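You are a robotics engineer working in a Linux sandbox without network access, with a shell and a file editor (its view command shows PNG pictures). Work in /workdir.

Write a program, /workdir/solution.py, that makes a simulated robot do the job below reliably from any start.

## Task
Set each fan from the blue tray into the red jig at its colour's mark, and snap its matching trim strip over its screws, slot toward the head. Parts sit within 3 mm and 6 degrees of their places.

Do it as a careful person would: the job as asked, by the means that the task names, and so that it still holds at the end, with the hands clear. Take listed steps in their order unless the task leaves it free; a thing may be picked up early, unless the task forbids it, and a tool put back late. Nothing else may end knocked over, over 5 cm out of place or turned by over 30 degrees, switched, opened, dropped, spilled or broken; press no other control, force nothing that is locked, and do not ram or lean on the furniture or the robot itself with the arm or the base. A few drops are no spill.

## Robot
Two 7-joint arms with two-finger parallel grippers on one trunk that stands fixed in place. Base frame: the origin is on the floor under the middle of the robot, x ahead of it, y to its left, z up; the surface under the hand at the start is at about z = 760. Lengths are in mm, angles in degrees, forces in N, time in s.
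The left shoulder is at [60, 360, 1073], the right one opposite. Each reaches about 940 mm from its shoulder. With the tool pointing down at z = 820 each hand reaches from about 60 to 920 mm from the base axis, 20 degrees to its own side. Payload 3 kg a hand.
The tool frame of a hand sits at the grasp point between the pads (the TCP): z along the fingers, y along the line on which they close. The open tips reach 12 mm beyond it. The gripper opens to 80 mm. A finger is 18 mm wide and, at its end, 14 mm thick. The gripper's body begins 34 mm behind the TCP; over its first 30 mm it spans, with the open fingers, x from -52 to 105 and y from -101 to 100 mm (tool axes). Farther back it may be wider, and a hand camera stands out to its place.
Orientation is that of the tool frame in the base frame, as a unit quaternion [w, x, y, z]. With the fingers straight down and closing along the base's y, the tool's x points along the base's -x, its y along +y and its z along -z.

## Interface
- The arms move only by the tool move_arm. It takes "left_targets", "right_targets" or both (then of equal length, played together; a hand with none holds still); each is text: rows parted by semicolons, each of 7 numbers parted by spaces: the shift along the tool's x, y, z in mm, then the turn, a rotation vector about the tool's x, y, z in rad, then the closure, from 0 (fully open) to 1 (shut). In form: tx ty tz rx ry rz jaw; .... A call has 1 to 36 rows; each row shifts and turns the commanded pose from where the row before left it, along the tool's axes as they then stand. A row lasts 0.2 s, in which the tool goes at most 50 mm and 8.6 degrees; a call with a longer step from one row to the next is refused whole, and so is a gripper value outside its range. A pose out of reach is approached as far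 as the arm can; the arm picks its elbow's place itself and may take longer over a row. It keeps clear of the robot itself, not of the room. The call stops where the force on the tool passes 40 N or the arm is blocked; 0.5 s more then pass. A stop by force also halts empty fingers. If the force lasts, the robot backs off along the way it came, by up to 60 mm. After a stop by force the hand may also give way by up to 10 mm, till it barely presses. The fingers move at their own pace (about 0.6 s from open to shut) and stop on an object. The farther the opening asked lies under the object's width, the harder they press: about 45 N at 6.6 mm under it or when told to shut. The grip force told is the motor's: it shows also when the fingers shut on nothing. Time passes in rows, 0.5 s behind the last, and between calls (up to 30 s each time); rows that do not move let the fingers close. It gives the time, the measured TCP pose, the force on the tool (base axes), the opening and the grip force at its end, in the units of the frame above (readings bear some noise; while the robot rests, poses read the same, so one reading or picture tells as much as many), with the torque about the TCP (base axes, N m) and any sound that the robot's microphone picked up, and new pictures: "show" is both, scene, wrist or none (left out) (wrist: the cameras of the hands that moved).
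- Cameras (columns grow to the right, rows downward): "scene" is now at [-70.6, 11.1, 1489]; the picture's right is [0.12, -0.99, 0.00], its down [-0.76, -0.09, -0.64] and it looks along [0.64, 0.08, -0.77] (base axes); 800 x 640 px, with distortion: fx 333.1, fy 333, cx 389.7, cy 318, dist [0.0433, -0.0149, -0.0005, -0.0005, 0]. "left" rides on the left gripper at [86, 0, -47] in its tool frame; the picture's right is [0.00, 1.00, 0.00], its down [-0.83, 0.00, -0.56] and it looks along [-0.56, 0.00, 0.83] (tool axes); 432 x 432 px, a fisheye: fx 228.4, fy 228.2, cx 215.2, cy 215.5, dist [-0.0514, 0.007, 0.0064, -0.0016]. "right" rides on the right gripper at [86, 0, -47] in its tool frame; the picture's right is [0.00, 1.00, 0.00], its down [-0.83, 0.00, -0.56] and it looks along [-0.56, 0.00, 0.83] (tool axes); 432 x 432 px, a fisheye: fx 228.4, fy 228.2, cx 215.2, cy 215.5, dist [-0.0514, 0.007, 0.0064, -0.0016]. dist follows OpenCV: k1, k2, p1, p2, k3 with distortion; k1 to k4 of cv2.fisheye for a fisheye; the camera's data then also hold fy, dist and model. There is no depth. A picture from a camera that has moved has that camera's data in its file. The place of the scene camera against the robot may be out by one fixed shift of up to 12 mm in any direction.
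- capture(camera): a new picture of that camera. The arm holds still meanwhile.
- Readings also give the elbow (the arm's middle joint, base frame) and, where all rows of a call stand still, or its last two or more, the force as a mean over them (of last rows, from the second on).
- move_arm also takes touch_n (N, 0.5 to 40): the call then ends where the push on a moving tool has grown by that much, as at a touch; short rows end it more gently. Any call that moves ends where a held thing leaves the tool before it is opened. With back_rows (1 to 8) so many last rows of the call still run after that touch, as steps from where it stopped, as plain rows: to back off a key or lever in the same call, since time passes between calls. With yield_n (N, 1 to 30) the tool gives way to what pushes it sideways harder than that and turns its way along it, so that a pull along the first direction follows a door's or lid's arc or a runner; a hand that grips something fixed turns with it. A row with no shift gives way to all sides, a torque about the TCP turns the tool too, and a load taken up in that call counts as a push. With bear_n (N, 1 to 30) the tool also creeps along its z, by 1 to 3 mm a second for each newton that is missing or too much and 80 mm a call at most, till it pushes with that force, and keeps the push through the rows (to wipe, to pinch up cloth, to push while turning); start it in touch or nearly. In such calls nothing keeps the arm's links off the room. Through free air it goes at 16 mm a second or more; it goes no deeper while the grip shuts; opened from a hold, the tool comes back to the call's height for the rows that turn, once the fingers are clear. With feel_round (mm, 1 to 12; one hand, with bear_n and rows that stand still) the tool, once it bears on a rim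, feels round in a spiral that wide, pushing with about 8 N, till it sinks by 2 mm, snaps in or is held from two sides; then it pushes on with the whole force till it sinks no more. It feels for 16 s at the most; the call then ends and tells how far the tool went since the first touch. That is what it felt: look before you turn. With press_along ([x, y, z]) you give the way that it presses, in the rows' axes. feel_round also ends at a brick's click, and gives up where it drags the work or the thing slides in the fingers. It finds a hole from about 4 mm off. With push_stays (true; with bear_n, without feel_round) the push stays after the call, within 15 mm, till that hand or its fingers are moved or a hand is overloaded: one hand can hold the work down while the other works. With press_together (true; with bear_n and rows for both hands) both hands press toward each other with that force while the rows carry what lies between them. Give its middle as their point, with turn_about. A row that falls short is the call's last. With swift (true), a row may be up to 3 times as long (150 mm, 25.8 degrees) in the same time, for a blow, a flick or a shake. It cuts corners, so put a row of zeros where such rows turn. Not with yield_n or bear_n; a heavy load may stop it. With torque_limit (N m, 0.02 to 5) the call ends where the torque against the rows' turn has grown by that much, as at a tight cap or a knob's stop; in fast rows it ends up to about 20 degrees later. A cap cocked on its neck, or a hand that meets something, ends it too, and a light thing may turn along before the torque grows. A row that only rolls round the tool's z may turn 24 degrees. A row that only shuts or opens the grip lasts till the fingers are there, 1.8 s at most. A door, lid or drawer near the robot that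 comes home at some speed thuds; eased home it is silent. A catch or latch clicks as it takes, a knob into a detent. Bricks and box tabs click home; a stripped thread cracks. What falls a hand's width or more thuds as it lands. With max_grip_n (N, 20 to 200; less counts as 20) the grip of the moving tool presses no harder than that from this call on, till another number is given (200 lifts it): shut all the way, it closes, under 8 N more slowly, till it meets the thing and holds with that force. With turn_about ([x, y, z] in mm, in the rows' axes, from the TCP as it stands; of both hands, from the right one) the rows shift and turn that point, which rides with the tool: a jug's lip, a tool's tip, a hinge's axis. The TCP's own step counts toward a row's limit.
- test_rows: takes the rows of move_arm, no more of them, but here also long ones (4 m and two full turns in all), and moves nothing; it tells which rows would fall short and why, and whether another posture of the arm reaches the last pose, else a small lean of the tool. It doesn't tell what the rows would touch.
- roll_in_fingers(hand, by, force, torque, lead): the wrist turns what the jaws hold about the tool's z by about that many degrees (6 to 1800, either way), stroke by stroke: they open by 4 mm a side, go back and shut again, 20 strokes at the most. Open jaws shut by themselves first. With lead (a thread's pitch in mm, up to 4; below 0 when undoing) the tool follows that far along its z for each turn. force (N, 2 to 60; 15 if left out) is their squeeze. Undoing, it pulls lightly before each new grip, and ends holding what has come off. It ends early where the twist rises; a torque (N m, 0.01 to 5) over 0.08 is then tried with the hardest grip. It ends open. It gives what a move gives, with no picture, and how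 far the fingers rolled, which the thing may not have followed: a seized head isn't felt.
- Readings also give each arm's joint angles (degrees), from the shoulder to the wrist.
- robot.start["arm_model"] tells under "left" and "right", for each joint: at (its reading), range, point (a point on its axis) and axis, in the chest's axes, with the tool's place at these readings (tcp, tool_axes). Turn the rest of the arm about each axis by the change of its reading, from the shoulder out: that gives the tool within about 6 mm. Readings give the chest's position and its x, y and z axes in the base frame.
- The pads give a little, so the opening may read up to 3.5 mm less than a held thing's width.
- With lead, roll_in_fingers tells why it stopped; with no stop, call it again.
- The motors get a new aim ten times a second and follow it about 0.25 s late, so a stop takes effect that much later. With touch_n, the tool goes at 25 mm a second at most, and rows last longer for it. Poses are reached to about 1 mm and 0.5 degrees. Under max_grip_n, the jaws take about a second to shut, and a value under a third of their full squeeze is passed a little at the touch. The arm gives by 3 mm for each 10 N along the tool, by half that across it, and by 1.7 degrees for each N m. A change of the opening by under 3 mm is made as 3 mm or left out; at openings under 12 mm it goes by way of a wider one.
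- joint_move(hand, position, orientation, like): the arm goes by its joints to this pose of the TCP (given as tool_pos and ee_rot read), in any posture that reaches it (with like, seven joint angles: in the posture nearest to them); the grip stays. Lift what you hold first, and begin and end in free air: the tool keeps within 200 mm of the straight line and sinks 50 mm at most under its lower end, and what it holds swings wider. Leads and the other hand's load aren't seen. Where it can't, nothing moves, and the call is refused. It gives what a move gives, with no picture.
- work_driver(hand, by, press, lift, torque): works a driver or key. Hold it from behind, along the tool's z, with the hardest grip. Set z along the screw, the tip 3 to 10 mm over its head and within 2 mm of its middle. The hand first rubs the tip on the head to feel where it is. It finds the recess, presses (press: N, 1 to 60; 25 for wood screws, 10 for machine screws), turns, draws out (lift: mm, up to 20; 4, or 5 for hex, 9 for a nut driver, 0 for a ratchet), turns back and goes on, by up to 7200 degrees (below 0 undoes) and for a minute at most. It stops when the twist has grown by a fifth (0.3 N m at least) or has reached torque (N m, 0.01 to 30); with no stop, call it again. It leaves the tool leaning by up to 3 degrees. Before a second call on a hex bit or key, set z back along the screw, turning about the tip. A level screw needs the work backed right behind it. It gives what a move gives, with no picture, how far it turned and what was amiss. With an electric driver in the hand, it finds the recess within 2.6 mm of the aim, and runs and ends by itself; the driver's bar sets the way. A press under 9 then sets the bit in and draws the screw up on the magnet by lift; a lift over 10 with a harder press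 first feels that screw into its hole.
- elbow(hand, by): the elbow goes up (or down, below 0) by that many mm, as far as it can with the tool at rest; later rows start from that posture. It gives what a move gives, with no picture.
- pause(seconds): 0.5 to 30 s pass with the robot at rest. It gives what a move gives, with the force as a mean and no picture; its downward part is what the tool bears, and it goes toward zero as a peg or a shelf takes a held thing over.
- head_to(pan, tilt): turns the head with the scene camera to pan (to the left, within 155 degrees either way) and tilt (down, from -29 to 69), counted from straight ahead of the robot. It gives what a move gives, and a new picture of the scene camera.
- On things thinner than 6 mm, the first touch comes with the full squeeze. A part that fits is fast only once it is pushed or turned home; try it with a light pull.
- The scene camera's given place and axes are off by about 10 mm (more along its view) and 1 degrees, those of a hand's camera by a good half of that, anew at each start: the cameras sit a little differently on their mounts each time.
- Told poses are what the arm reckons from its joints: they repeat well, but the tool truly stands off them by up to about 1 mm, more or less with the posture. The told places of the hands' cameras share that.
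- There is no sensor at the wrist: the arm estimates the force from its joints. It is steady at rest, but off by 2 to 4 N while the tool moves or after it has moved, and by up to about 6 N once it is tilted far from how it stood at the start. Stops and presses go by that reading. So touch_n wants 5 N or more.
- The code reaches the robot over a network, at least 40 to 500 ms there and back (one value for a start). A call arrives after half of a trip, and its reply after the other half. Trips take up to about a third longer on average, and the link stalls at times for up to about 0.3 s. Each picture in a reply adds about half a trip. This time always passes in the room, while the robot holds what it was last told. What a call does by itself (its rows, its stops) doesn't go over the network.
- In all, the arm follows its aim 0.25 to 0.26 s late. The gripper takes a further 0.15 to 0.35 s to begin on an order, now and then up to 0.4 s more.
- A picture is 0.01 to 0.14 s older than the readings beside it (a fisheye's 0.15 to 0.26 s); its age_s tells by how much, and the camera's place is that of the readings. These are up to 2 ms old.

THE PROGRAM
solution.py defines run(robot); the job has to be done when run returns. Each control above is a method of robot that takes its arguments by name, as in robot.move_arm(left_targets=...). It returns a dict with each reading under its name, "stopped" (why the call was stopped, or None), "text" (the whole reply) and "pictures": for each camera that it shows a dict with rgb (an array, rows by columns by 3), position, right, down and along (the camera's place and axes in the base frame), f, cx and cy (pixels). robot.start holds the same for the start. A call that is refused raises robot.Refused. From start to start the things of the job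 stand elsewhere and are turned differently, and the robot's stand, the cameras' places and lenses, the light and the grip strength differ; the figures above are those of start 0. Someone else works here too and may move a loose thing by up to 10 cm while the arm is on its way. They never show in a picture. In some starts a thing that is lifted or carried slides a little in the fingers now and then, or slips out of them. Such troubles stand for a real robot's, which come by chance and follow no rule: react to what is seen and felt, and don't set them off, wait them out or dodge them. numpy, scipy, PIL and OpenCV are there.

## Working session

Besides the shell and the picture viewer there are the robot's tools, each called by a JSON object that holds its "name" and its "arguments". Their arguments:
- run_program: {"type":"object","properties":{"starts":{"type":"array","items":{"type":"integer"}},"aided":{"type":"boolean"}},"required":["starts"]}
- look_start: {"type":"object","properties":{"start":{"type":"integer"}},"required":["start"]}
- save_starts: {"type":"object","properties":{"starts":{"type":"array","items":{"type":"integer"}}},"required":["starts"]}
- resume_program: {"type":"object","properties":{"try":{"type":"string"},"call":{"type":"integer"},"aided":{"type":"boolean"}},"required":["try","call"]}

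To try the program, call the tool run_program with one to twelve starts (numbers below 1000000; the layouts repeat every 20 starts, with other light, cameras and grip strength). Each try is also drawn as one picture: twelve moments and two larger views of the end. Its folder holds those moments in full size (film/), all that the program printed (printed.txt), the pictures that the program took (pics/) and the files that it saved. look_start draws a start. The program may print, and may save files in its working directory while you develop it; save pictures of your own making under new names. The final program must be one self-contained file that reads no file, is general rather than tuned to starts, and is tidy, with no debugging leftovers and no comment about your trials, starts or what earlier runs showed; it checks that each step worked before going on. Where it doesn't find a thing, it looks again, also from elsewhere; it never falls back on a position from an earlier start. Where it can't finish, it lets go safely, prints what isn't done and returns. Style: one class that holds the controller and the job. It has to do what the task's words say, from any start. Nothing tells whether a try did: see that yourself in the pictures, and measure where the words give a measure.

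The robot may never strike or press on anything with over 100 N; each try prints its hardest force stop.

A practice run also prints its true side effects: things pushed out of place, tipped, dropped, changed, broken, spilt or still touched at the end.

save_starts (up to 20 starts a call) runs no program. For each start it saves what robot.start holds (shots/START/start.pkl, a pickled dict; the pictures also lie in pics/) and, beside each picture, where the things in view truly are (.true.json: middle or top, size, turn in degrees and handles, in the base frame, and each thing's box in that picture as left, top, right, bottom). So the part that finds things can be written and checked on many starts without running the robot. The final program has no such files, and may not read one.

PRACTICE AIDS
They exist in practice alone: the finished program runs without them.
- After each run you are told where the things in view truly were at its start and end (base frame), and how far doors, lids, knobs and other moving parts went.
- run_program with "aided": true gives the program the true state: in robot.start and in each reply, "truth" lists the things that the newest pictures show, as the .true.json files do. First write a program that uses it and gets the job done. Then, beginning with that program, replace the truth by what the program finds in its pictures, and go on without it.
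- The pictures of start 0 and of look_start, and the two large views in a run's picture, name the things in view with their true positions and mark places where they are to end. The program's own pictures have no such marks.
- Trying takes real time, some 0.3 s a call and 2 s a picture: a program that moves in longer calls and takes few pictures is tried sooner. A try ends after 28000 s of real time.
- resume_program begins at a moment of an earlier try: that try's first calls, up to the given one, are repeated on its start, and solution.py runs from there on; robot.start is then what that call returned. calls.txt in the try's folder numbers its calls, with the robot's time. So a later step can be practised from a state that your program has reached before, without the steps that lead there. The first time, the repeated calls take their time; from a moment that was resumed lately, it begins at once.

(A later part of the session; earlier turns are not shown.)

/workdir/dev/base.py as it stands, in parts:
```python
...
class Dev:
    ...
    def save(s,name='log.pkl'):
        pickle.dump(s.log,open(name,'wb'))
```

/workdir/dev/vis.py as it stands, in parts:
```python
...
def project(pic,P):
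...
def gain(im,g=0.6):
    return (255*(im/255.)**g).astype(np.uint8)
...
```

View /workdir/view/a.png

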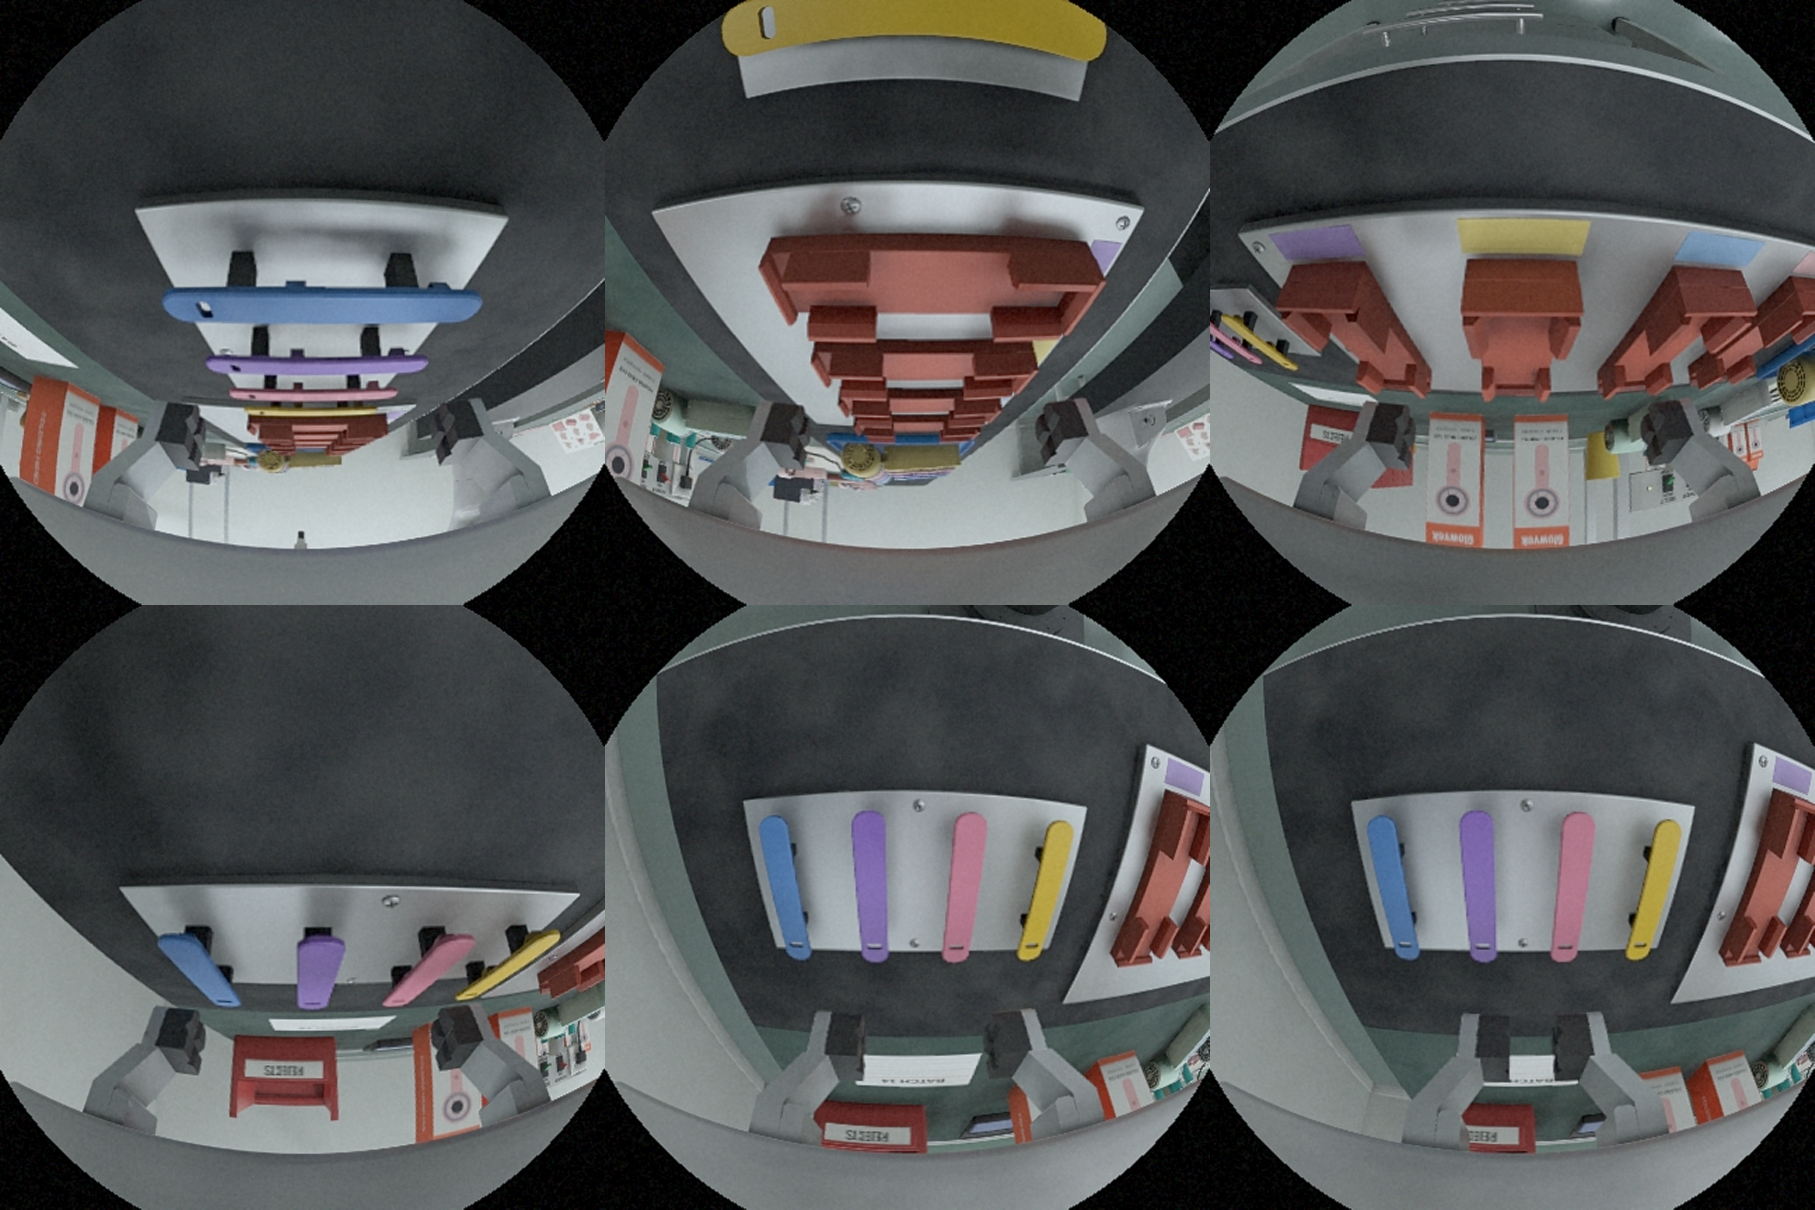

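View /workdir/view/b.png

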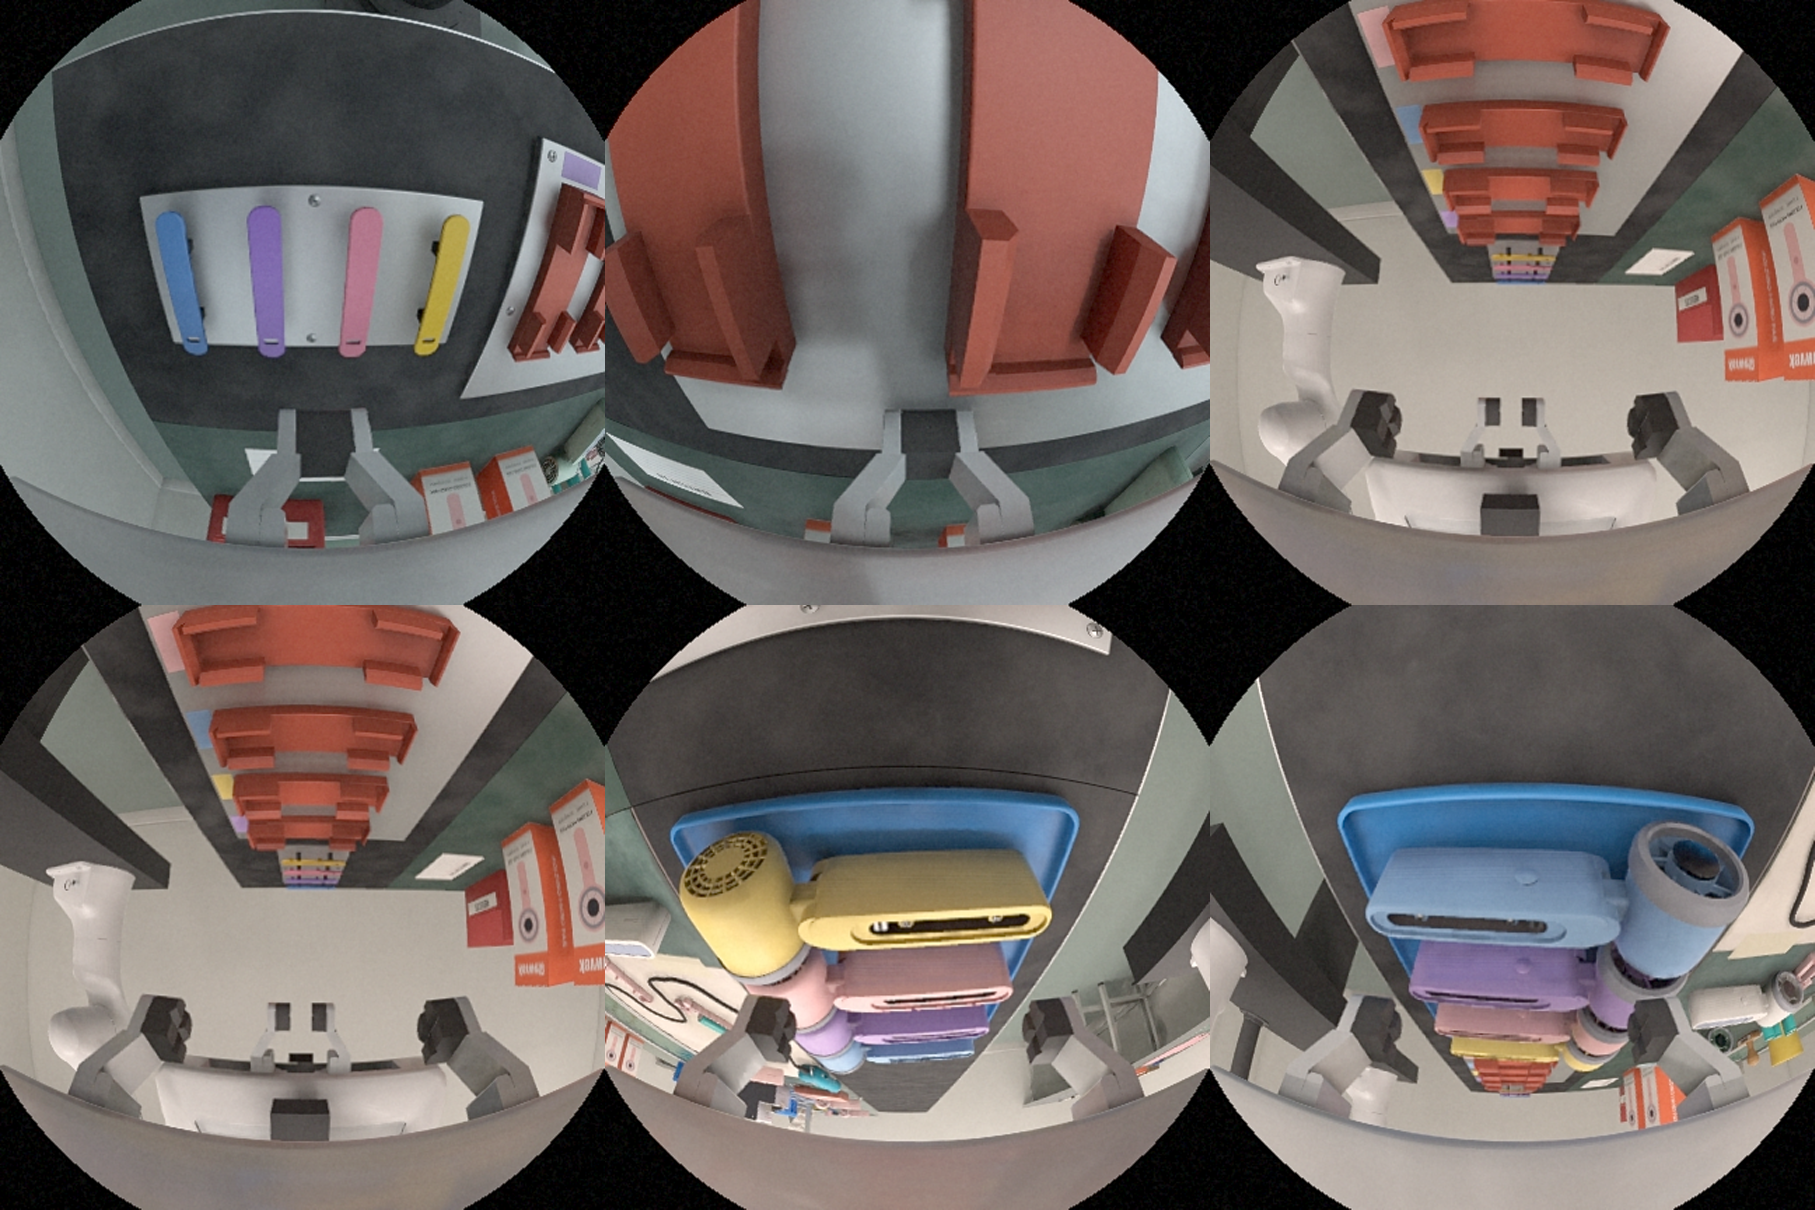

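```bash
cd /workdir; grep -o "stopped in row.*err" runs/004_start0/printed.txt | head -2; python3 -c "
import pickle, numpy as np
from scipy.spatial.transform import Rotation as Rot
np.set_printoptions(precision=4,suppress=True)
for i in range(0,20,3):
    s=pickle.load(open(f'shots/{i}/start.pkl','rb'))
    for h in ('left','right'):
        p=s['pictures'][h]; R=np.array(s['arm_model'][h]['tool_axes']).T
        print(i,h,R.T@(p['position']-s[h+'_tool_pos']),R.T@p['right'],R.T@p['along'],p['f'],p['fy'],p['cx'],p['cy'],p['dist'],p['rgb'].shape)
    p=s['pictures']['scene']; print(p['f'],p['rgb'].shape,p['model'])
"
cat > dev/ba.py <<'EOF'
import sys; sys.path.insert(0,'/workdir/dev')
from vis import *
from scipy.spatial.transform import Rotation as Rot
from scipy.optimize import least_squares
from scipy.ndimage import map_coordinates, gaussian_filter1d
np.set_printoptions(precision=2,suppress=True,linewidth=200)
def corr(pic,d):
    R=np.stack([pic['right'],pic['down'],pic['along']],1)
    U,_,V=np.linalg.svd(R);R=U@V
    q=dict(pic); q['position']=pic['position']+R@d[:3]
    R=R@Rot.from_rotvec(np.radians(d[3:6])).as_matrix()
    q['right'],q['down'],q['along']=R.T
    return q
def seg(a,b,step=3,n=None,trim=1.5):
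    a=np.array(a,float);b=np.array(b,float);L=np.linalg.norm(b-a);t=(b-a)/L
    s=np.linspace(trim,L-trim,n or max(2,int(L/step)))
    return a+s[:,None]*t, np.tile(t,(len(s),1))
def search(img,uv,nrm,R,pol):
    # img float HxWxC ; pol: vector per sample to project colour gradient on (None: magnitude)
    s=np.arange(-R-2,R+2.01,0.5); tan=np.stack([-nrm[:,1],nrm[:,0]],1)
    prof=0
    for o in (-1.5,0,1.5):
        xy=(uv[:,None]+s[None,:,None]*nrm[:,None]+o*tan[:,None]).astype(np.float32)
        prof=prof+cv2.remap(img,xy[...,0],xy[...,1],cv2.INTER_CUBIC)/3
    g=gaussian_filter1d(prof,1.2,axis=1,order=1)*2
    g=np.linalg.norm(g,axis=2) if pol is None else np.einsum('ijk,ik->ij',g,pol)
    g=g[:,3:-3];s=s[3:-3]
    k=np.argmax(g[:,1:-1],1)+1;i=np.arange(len(k))
    a,b,c=g[i,k-1],g[i,k],g[i,k+1]
    ok=(b>=a)&(b>=c)
    off=s[k]+0.25*(a-c)/np.minimum(a-2*b+c,-1e-6)
    return np.where(ok,off,0),np.where(ok,b,0)
def load(*runs):
    L=[]
    for r in runs: L+=pickle.load(open(f'/workdir/runs/{r}/log.pkl','rb'))
    return L
EOF
cat > dev/ba_jig.py <<'EOF'
from ba import *
L=load('003_start0','004_start0')
names=['cx','cy','yaw','zp','a','b','mx0','mx1','mw','pitch','my', 'sx','sy','sa','sb','sz']
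x0=np.array([503,3,0,766,99,152,-95,-79,20,76,0, 495,-275,45,88,764],float)
def model(p):
    cx,cy,yaw,zp,a,b,mx0,mx1,mw,pitch,my,sx,sy,sa,sb,sz=p
    E=[]
    def rect(x0,x1,y0,y1,z,kind,n):
        c=[(x0,y0,z),(x1,y0,z),(x1,y1,z),(x0,y1,z)]
        for i in range(4): E.append((*seg(c[i],c[(i+1)%4],n=n[i%2]),kind))
    rect(-a,a,-b,b,zp,0,(40,60))
    for k in range(4):
        y=my+(k-1.5)*pitch; rect(mx0,mx1,y-mw,y+mw,zp,1,(4,10))
    R=Rot.from_euler('z',yaw,degrees=True).as_matrix()
    E=[(P@R.T+[cx,cy,0],T@R.T,k) for P,T,k in E]
    rect(sx-sa,sx+sa,sy-sb,sy+sb,sz,0,(20,40))
    return np.vstack([e[0] for e in E]),np.vstack([e[1] for e in E]),np.concatenate([[e[2]]*len(e[0]) for e in E])
idx=list(range(0,12))+[18,19,20]+[22,23,24,25]
hands={'right':0,'left':1}
def unpack(x): return x[:len(x0)],x[len(x0):len(x0)+12].reshape(2,6),x[len(x0)+12:].reshape(-1,6)
x=np.concatenate([x0,np.zeros(12+6*len(idx))])
def cams(x):
    p,d,e=unpack(x); return [corr(corr(L[i]['pic'],e[j]),d[hands[L[i]['hand']]]) for j,i in enumerate(idx)]
for R in (14,10,6,4,3,2,2):
    p,d,e=unpack(x);P,T,K=model(p);obs=[]
    for c in cams(x):
        uv=project(c,P);t=project(c,P+0.5*T)-uv;sc=np.linalg.norm(t,axis=1);t/=sc[:,None];n=np.stack([-t[:,1],t[:,0]],1)
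        out=np.cross(T,[0,0,1.]); n*=np.sign(((project(c,P+out*.5)-uv)*n).sum(1))[:,None]
        img=c['rgb'].astype(np.float32)
        o0,s0=search(img,uv,n,R,-np.ones((len(uv),3))/3); o1,s1=search(img,uv,n,R,None)
        off=np.where(K==0,o0,o1);st=np.where(K==0,s0,s1)
        sil=((c['position']-P)*out).sum(1)<0
        inner=cv2.remap(img,*(uv+(off-2.5)[:,None]*n).astype(np.float32).T[:,:,None],1)[:,0]; outer=cv2.remap(img,*(uv+(off+2.5)[:,None]*n).astype(np.float32).T[:,:,None],1)[:,0]
        red=lambda v:(v[:,0]>1.5*v[:,1])&(v[:,0]>1.4*v[:,2])
        ok=(st>np.where(K==0,10,6))&(np.hypot(*(uv-216).T)<225)&(uv.min(1)>5)&(uv.max(1)<427)&(uv[:,1]<283)&(sil|(K==1))&~red(inner)&~red(outer)&(sc>0.3)
        ok&=(K==1)|(inner.max(1)-inner.min(1)<0.25*inner.max(1))
        if R>8: ok&=K==0
        obs.append((ok,(uv+off[:,None]*n)[ok],n[ok]))
    def res(x):
        p,d,e=unpack(x);P,T,K=model(p)
        r=[((project(c,P[ok])-q)*n).sum(1) for c,(ok,q,n) in zip(cams(x),obs)]
        w=1 if R<5 else 10
        return np.concatenate(r+[w*(e/[.4,.4,.4,.08,.08,.08]).ravel()*1.0,(p-x0)*0.01,(d/[5,5,5,1,1,1]).ravel()*.3])
    sol=least_squares(res,x,loss='soft_l1',f_scale=max(0.3,R/6),max_nfev=8);x=sol.x
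    n=sum(o[0].sum() for o in obs);print(R,n,np.median(abs(sol.fun[:n])))
p,d,e=unpack(x)
print(dict(zip(names,p.round(2).tolist())));print(d);print(e)
pickle.dump((p,d,dict(zip(idx,e))),open('/workdir/dev/ba0.pkl','wb'))
P,T,K=model(p);ims=[]
for c,(ok,q,n) in zip(cams(x),obs):
    im=gain(c['rgb']).copy()
    for u in project(c,P[ok]): cv2.circle(im,tuple(int(round(v)) for v in u),1,(0,255,0),-1)
    ims.append(im)
Image.fromarray(np.vstack([np.hstack(ims[2:6]),np.hstack(ims[8:12]),np.hstack(ims[12:16])])).save('/workdir/view/a.png')
EOF
cd dev; time python3 ba_jig.py
```

```text
stopped in row 8 (right hand): the force on the tool changed by as much as was asked; the commanded pose now lies on the row's line, as far along as the tool got err
stopped in row 15 (right hand): the force on the tool changed by as much as was asked; the commanded pose now lies on the row's line, as far along as the tool got err
0 left [ 85.8476  -0.1247 -47.6143] [0.0018 1.     0.0004] [-0.5622  0.0007  0.827 ] 228.4 228.2 215.2 215.5 [-0.0514  0.007   0.0064 -0.0016] (432, 432, 3)
0 right [ 86.542   -0.1486 -46.6221] [0.0022 1.     0.0004] [-0.5622  0.0009  0.827 ] 228.4 228.2 215.2 215.5 [-0.0514  0.007   0.0064 -0.0016] (432, 432, 3)
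333.1 (640, 800, 3) radial
3 left [ 85.6381   0.1353 -47.4315] [ 0.0002  1.     -0.0001] [-0.5624  0.0002  0.827 ] 228.4 228.2 215.2 215.5 [-0.0514  0.007   0.0064 -0.0016] (432, 432, 3)
3 right [ 85.3397   0.3658 -46.611 ] [-0.0001  1.      0.0001] [-0.5624 -0.0002  0.8268] 228.4 228.2 215.2 215.5 [-0.0514  0.007   0.0064 -0.0016] (432, 432, 3)
413.8 (640, 800, 3) radial
6 left [ 85.8949  -0.385  -47.5087] [-0.0016  1.     -0.0002] [-0.5626 -0.0006  0.8268] 228.4 228.2 215.2 215.5 [-0.0514  0.007   0.0064 -0.0016] (432, 432, 3)
6 right [ 86.209   -0.7345 -46.3828] [-0.0013  1.     -0.0001] [-0.5628 -0.0006  0.8267] 228.4 228.2 215.2 215.5 [-0.0514  0.007   0.0064 -0.0016] (432, 432, 3)
315.5 (640, 800, 3) radial
9 left [ 85.8906   0.0408 -47.5172] [-0.0024  1.      0.002 ] [-0.5627 -0.003   0.8266] 228.4 228.2 215.2 215.5 [-0.0514  0.007   0.0064 -0.0016] (432, 432, 3)
9 right [ 85.4577   0.6493 -46.8978] [-0.0023  1.      0.0023] [-0.5629 -0.0033  0.8265] 228.4 228.2 215.2 215.5 [-0.0514  0.007   0.0064 -0.0016] (432, 432, 3)
309.2 (640, 800, 3) radial
12 left [ 86.0668   0.0368 -47.5602] [ 0.0017  1.     -0.001 ] [-0.5632  0.0019  0.8263] 228.4 228.2 215.2 215.5 [-0.0514  0.007   0.0064 -0.0016] (432, 432, 3)
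12 right [ 86.4283   0.2395 -46.8482] [ 0.0017  1.     -0.0008] [-0.5633  0.0016  0.8264] 228.4 228.2 215.2 215.5 [-0.0514  0.007   0.0064 -0.0016] (432, 432, 3)
311.3 (640, 800, 3) radial
15 left [ 85.9858   0.0875 -47.4258] [ 0.0006  1.     -0.0007] [-0.5613  0.0009  0.8277] 228.4 228.2 215.2 215.5 [-0.0514  0.007   0.0064 -0.0016] (432, 432, 3)
15 right [ 86.3045   0.3345 -46.6914] [ 0.0006  1.     -0.0004] [-0.5616  0.0007  0.8274] 228.4 228.2 215.2 215.5 [-0.0514  0.007   0.0064 -0.0016] (432, 432, 3)
313.8 (640, 800, 3) radial
18 left [ 85.8763   0.0944 -47.443 ] [ 0.0001  1.     -0.0005] [-0.5629  0.0005  0.8266] 228.4 228.2 215.2 215.5 [-0.0514  0.007   0.0064 -0.0016] (432, 432, 3)
18 right [ 85.0048  -0.1651 -46.8915] [ 0.0005  1.     -0.0005] [-0.563   0.0008  0.8264] 228.4 228.2 215.2 215.5 [-0.0514  0.007   0.0064 -0.0016] (432, 432, 3)
369.0 (640, 800, 3) radial
14 1761 0.2926491265632143
10 1811 0.3155318152896966
6 2459 0.172348858579369
4 2478 0.0918438286732969
3 2519 0.08551040090797452
2 2556 0.08524512428616825
2 2570 0.08574609665296701
{'cx': 501.78, 'cy': -0.83, 'yaw': -0.05, 'zp': 765.66, 'a': 99.03, 'b': 153.1, 'mx0': -99.07, 'mx1': -80.48, 'mw': 20.07, 'pitch': 75.96, 'my': -0.02, 'sx': 493.73, 'sy': -275.67, 'sa': 47.63, 'sb': 87.61, 'sz': 763.53}
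[[-6.67 -0.7  -0.46  0.05  0.02 -0.21]
 [-1.46  1.66 -0.71  0.19 -0.19 -0.37]]
[[ 0.03 -0.02  0.02 -0.    0.   -0.02]
 [-0.06  0.2   0.12 -0.02 -0.02  0.02]
 [ 0.3  -0.03  0.23 -0.    0.02  0.01]
 [-0.03 -0.01 -0.34 -0.    0.   -0.02]
 [-0.08  0.06  0.11 -0.01 -0.01 -0.01]
 [-0.02  0.12 -0.14 -0.01  0.   -0.01]
 [ 0.11 -0.16 -0.09  0.01 -0.    0.07]
 [ 0.01  0.08  0.14 -0.    0.01  0.02]
 [ 0.12 -0.04 -0.04  0.01  0.05  0.01]
 [ 0.07 -0.16 -0.03  0.01  0.02  0.02]
 [-0.36 -0.05 -0.06  0.04  0.02 -0.07]
 [ 0.27  0.05 -0.05  0.   -0.04  0.01]
 [-0.05 -0.08 -0.1   0.03  0.02 -0.02]
 [ 0.09 -0.06 -0.02 -0.   -0.   -0.01]
 [-0.03  0.36  0.15 -0.02 -0.01  0.05]
 [-0.19 -0.19 -0.24  0.01 -0.03 -0.  ]
 [-0.38  0.12  0.76 -0.02 -0.01 -0.1 ]
 [ 0.04 -0.21  0.05  0.01  0.   -0.01]
 [-0.03  0.28 -0.   -0.01 -0.02  0.  ]]
real	0m10.712s
user	0m13.829s
sys	0m0.212s
```

```bash
cd /workdir/dev; sed -i 's/766,99,152,-95,-79,20/766,99,153,-96.5,-80.5,20/; s/if R>8: ok&=K==0/if R>3.5: ok\&=K==0/' ba_jig.py; sed -i 's/for R in (14,10,6,4,3,2,2)/for R in (14,10,6,4,2,2,2)/' ba_jig.py; python3 ba_jig.py | head -10; python3 -c "
from ba import *
import re
L=load('003_start0')
lines=[l for l in open('/workdir/runs/003_start0/printed.txt') if l.startswith('t=')]
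del lines[12]
M=np.array([[0,1,0],[-0.8270,0,-0.5622],[-0.5622,0,0.8270]]).T
for l,s in zip(L,lines):
    p=l['pic'];R=np.stack([p['right'],p['down'],p['along']],1)@M.T
    t=np.array(eval(re.search(r'\[.*?\]',s).group()))
    print(l['hand'],R.T@(p['position']-t))
"
```

```text
14 1750 0.2982656192492569
10 1805 0.2908921310169073
6 1812 0.16841582888742873
4 1773 0.07439100462885652
2 2421 0.0968992893456
2 2454 0.1056893402254645
2 2562 0.08485600520434906
{'cx': 501.95, 'cy': -0.96, 'yaw': -0.06, 'zp': 766.25, 'a': 99.01, 'b': 153.04, 'mx0': -99.0, 'mx1': -80.66, 'mw': 20.06, 'pitch': 75.93, 'my': -0.01, 'sx': 493.87, 'sy': -275.73, 'sa': 47.69, 'sb': 87.71, 'sz': 763.92}
[[-6.74 -0.49 -0.95  0.02  0.01 -0.2 ]
 [-1.61  2.06 -1.11  0.18 -0.2  -0.36]]
right [ 86.45   0.13 -46.62]
right [ 86.47   0.02 -46.58]
right [ 86.14  -0.18 -46.39]
right [ 86.17   0.02 -46.22]
right [ 85.86  -0.59 -46.38]
right [ 86.41   0.73 -46.24]
right [ 86.43  -0.43 -46.64]
right [ 86.94  -0.13 -46.62]
right [ 86.03   0.17 -46.18]
right [ 85.99  -0.1  -46.14]
right [ 86.15  -0.4  -46.43]
right [ 86.29   0.92 -46.41]
left [ 86.15  -0.44 -47.32]
left [ 85.96  -0.07 -47.8 ]
left [ 86.34  -0.43 -47.5 ]
left [ 86.11   0.26 -47.52]
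left [ 86.11  -0.07 -47.57]
left [ 85.42  -0.07 -47.6 ]
left [ 86.04  -0.25 -47.66]
left [ 86.34  -0.18 -47.62]
left [ 86.39   0.23 -47.67]
```

View /workdir/view/a.png

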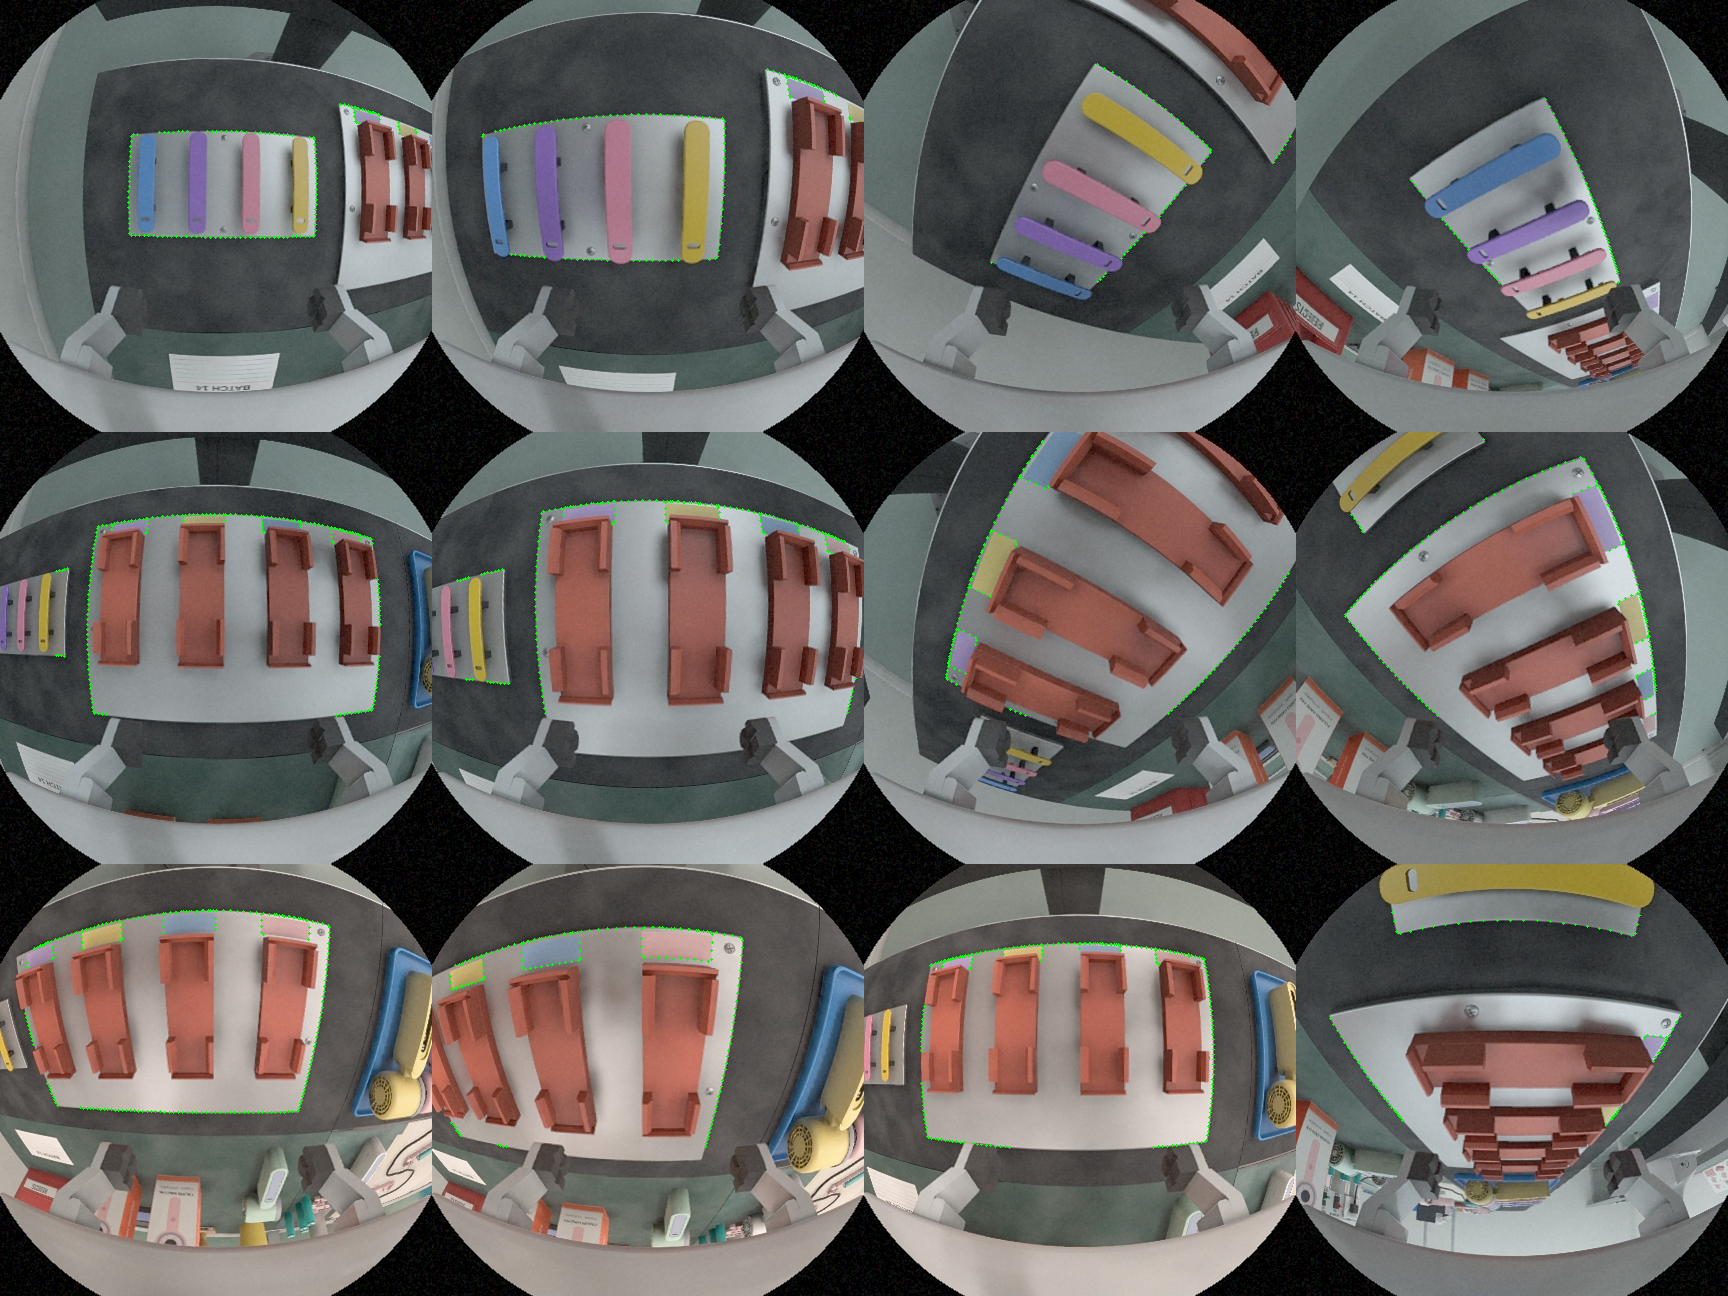

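```bash
cd /workdir/dev; cat >> ba.py <<'EOF'
def plane(pic,o,u,v,u0,u1,v0,v1,res=0.15,step=5,g=0.7):
    us=np.arange(u0,u1,res);vs=np.arange(v1,v0,-res)
    P=np.array(o,float)+us[None,:,None]*np.array(u,float)+vs[:,None,None]*np.array(v,float)
    uv=project(pic,P).astype(np.float32)
    im=gain(cv2.remap(pic['rgb'],uv[...,0],uv[...,1],cv2.INTER_CUBIC),g).copy()
    for a in np.arange(np.ceil(u0/step)*step,u1,step):
        c=int(round((a-u0)/res)); cv2.putText(im,f'{a:.0f}',(c-8,12),0,0.35,(0,255,0),1)
        for b in np.arange(np.ceil(v0/step)*step,v1,step):
            r=int(round((v1-b)/res)); cv2.circle(im,(c,r),1,(0,255,0),-1)
    for b in np.arange(np.ceil(v0/step)*step,v1,step):
        r=int(round((v1-b)/res)); cv2.putText(im,f'{b:.0f}',(2,r+4),0,0.35,(0,255,0),1)
    return im
def stack(ims,axis=0):
    w=max(i.shape[1-axis] for i in ims)
    return np.concatenate([np.pad(i,((0,0),(0,w-i.shape[1]),(0,0)) if axis==0 else ((0,w-i.shape[0]),(0,0),(0,0))) for i in ims],axis)
def cal0():
    L=load('003_start0','004_start0');p,d,e=pickle.load(open('/workdir/dev/ba0.pkl','rb'))
    return [corr(corr(l['pic'],e.get(i,np.zeros(6))),d[int(l['hand']=='left')]) for i,l in enumerate(L)]
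EOF
python3 -c "
from ba import *
C=cal0()
cx,cy=501.95,-0.96
a=plane(C[22],(cx,cy-114-18.5,0),(1,0,0),(0,0,1),-90,60,758,802,0.12)
b=plane(C[9],(cx,cy-38,776),(1,0,0),(0,1,0),-90,60,-26,26,0.12)
c=plane(C[28],(cx+12,cy-38,0),(0,1,0),(0,0,1),-30,30,760,802,0.12)
d=plane(C[23],(cx-78,cy-38,0),(0,1,0),(0,0,1),-30,30,760,802,0.12)
Image.fromarray(stack([a,b,stack([c,d],1)])).save('../view/a.png')
"
```

```text
(no output)
```

View /workdir/view/a.png

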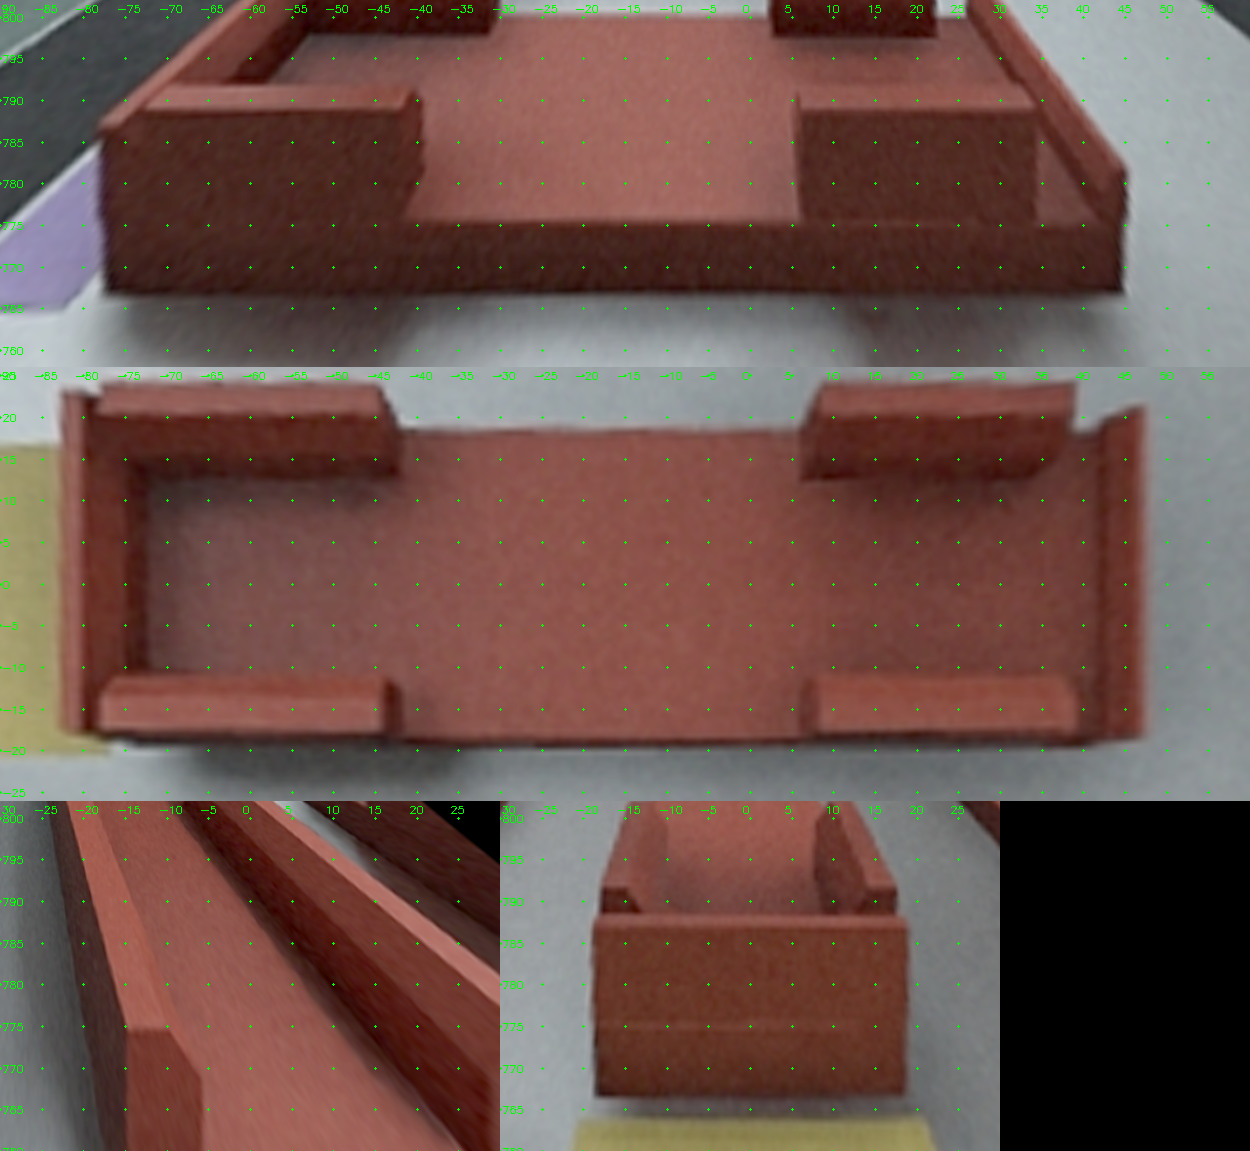

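```bash
cd /workdir/dev; cat >> ba.py <<'EOF'
def stadium(a,b,z=0,n=(20,7),x=0):
    # half length a, half width b ; returns points, outward normals
    s=np.linspace(-(a-b),a-b,n[0]); t=np.linspace(-np.pi/2,np.pi/2,n[1]+2)[1:-1]
    P=np.vstack([np.c_[s,s*0+b],np.c_[s,s*0-b],np.c_[a-b+b*np.cos(t),b*np.sin(t)],np.c_[-(a-b)-b*np.cos(t),b*np.sin(t)]])
    N=np.vstack([np.c_[s*0,s*0+1],np.c_[s*0,s*0-1],np.c_[np.cos(t),np.sin(t)],np.c_[-np.cos(t),np.sin(t)]])
    return np.c_[P+[x,0],np.full(len(P),z)],np.c_[N,np.zeros(len(N))]
def normals(c,P,N,up=(0,0,1.)):
    T=np.cross(up,N)
    uv=project(c,P);t=project(c,P+0.2*T)-uv;t/=np.linalg.norm(t,axis=1)[:,None];n=np.stack([-t[:,1],t[:,0]],1)
    n*=np.sign(((project(c,P+N*.2)-uv)*n).sum(1))[:,None]
    return uv,n
EOF
cat > ba_fan.py <<'EOF'
from ba import *
C=cal0()
views=[12,13,14,15,16,17]
# fans: x,y,z,yaw,pitch ; shared a,b
x=np.array([[460,272.5,803,1,-3],[458,346.5,803,1,-3],[456,420.5,803,1,-3],[455,494.5,803,1,-3]],float).ravel()
x=np.r_[x,35,4.3,np.zeros(6*len(views))]
def mod(x):
    P,N=stadium(x[20],x[21]);Ps=[];Ns=[]
    for f in x[:20].reshape(4,5):
        R=Rot.from_euler('ZY',f[3:5],degrees=True).as_matrix();Ps.append(P@R.T+f[:3]);Ns.append(N@R.T)
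    return np.vstack(Ps),np.vstack(Ns)
def cams(x): return [corr(C[i],e) for i,e in zip(views,x[22:].reshape(-1,6))]
for R in (8,8,6,4,3,2,2):
    P,N=mod(x);obs=[]
    for c in cams(x):
        uv,n=normals(c,P,N);off,st=search(c['rgb'].astype(np.float32),uv,n,R,np.ones((len(uv),3))/3)
        ok=(st>10)&(np.hypot(*(uv-216).T)<200)&(uv[:,1]<280)
        obs.append((ok,(uv+off[:,None]*n)[ok],n[ok]))
    def res(x):
        P,N=mod(x)
        return np.concatenate([((project(c,P[ok])-q)*n).sum(1) for c,(ok,q,n) in zip(cams(x),obs)]+[(x[22:].reshape(-1,6)/[.3,.3,.3,.05,.05,.05]).ravel()*(1 if R<5 else 10)])
    sol=least_squares(res,x,loss='soft_l1',f_scale=max(0.3,R/6),max_nfev=8);x=sol.x
    n=sum(o[0].sum() for o in obs);print(R,n,np.median(abs(sol.fun[:n])))
print(x[:20].reshape(4,5),x[20:22]);print(x[22:].reshape(-1,6))
cs=cams(x);ims=[]
for k,v in ((0,3),(1,5),(1,1),(2,2)):
    f=x[:20].reshape(4,5)[k];R=Rot.from_euler('ZY',f[3:5],degrees=True).as_matrix()
    ims.append(plane(cs[v],f[:3],R[:,0],R[:,1],-55,80,-17,17,0.11,g=0.9))
f=x[:20].reshape(4,5)[3];R=Rot.from_euler('ZY',f[3:5],degrees=True).as_matrix()
ims.append(plane(C[31],f[:3]+12*R[:,1],R[:,0],R[:,2],-55,135,-50,15,0.155,g=0.9))
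Image.fromarray(stack(ims)).save('../view/a.png')
EOF
python3 ba_fan.py
```

```text
8 970 0.535353194314296
8 974 0.5518742828565188
6 978 0.4962585271876585
4 976 0.143757132194256
3 970 0.09909980763714892
2 972 0.09521749703657342
2 973 0.0951887384729525
[[461.07 270.74 803.4    1.21  -3.2 ]
 [459.4  344.43 803.52   1.19  -3.32]
 [457.83 418.35 803.4    1.26  -3.26]
 [456.12 492.01 803.71   1.3   -3.34]] [35.5   4.67]
[[-0.04  0.04 -0.55  0.   -0.02 -0.01]
 [ 0.06 -0.04  0.02  0.   -0.   -0.  ]
 [ 0.03  0.03  0.1  -0.    0.03 -0.01]
 [ 0.07  0.09  0.06 -0.01  0.01  0.01]
 [ 0.73 -0.06 -0.06  0.    0.01 -0.  ]
 [ 0.01  0.36  0.03 -0.01 -0.    0.01]]
```

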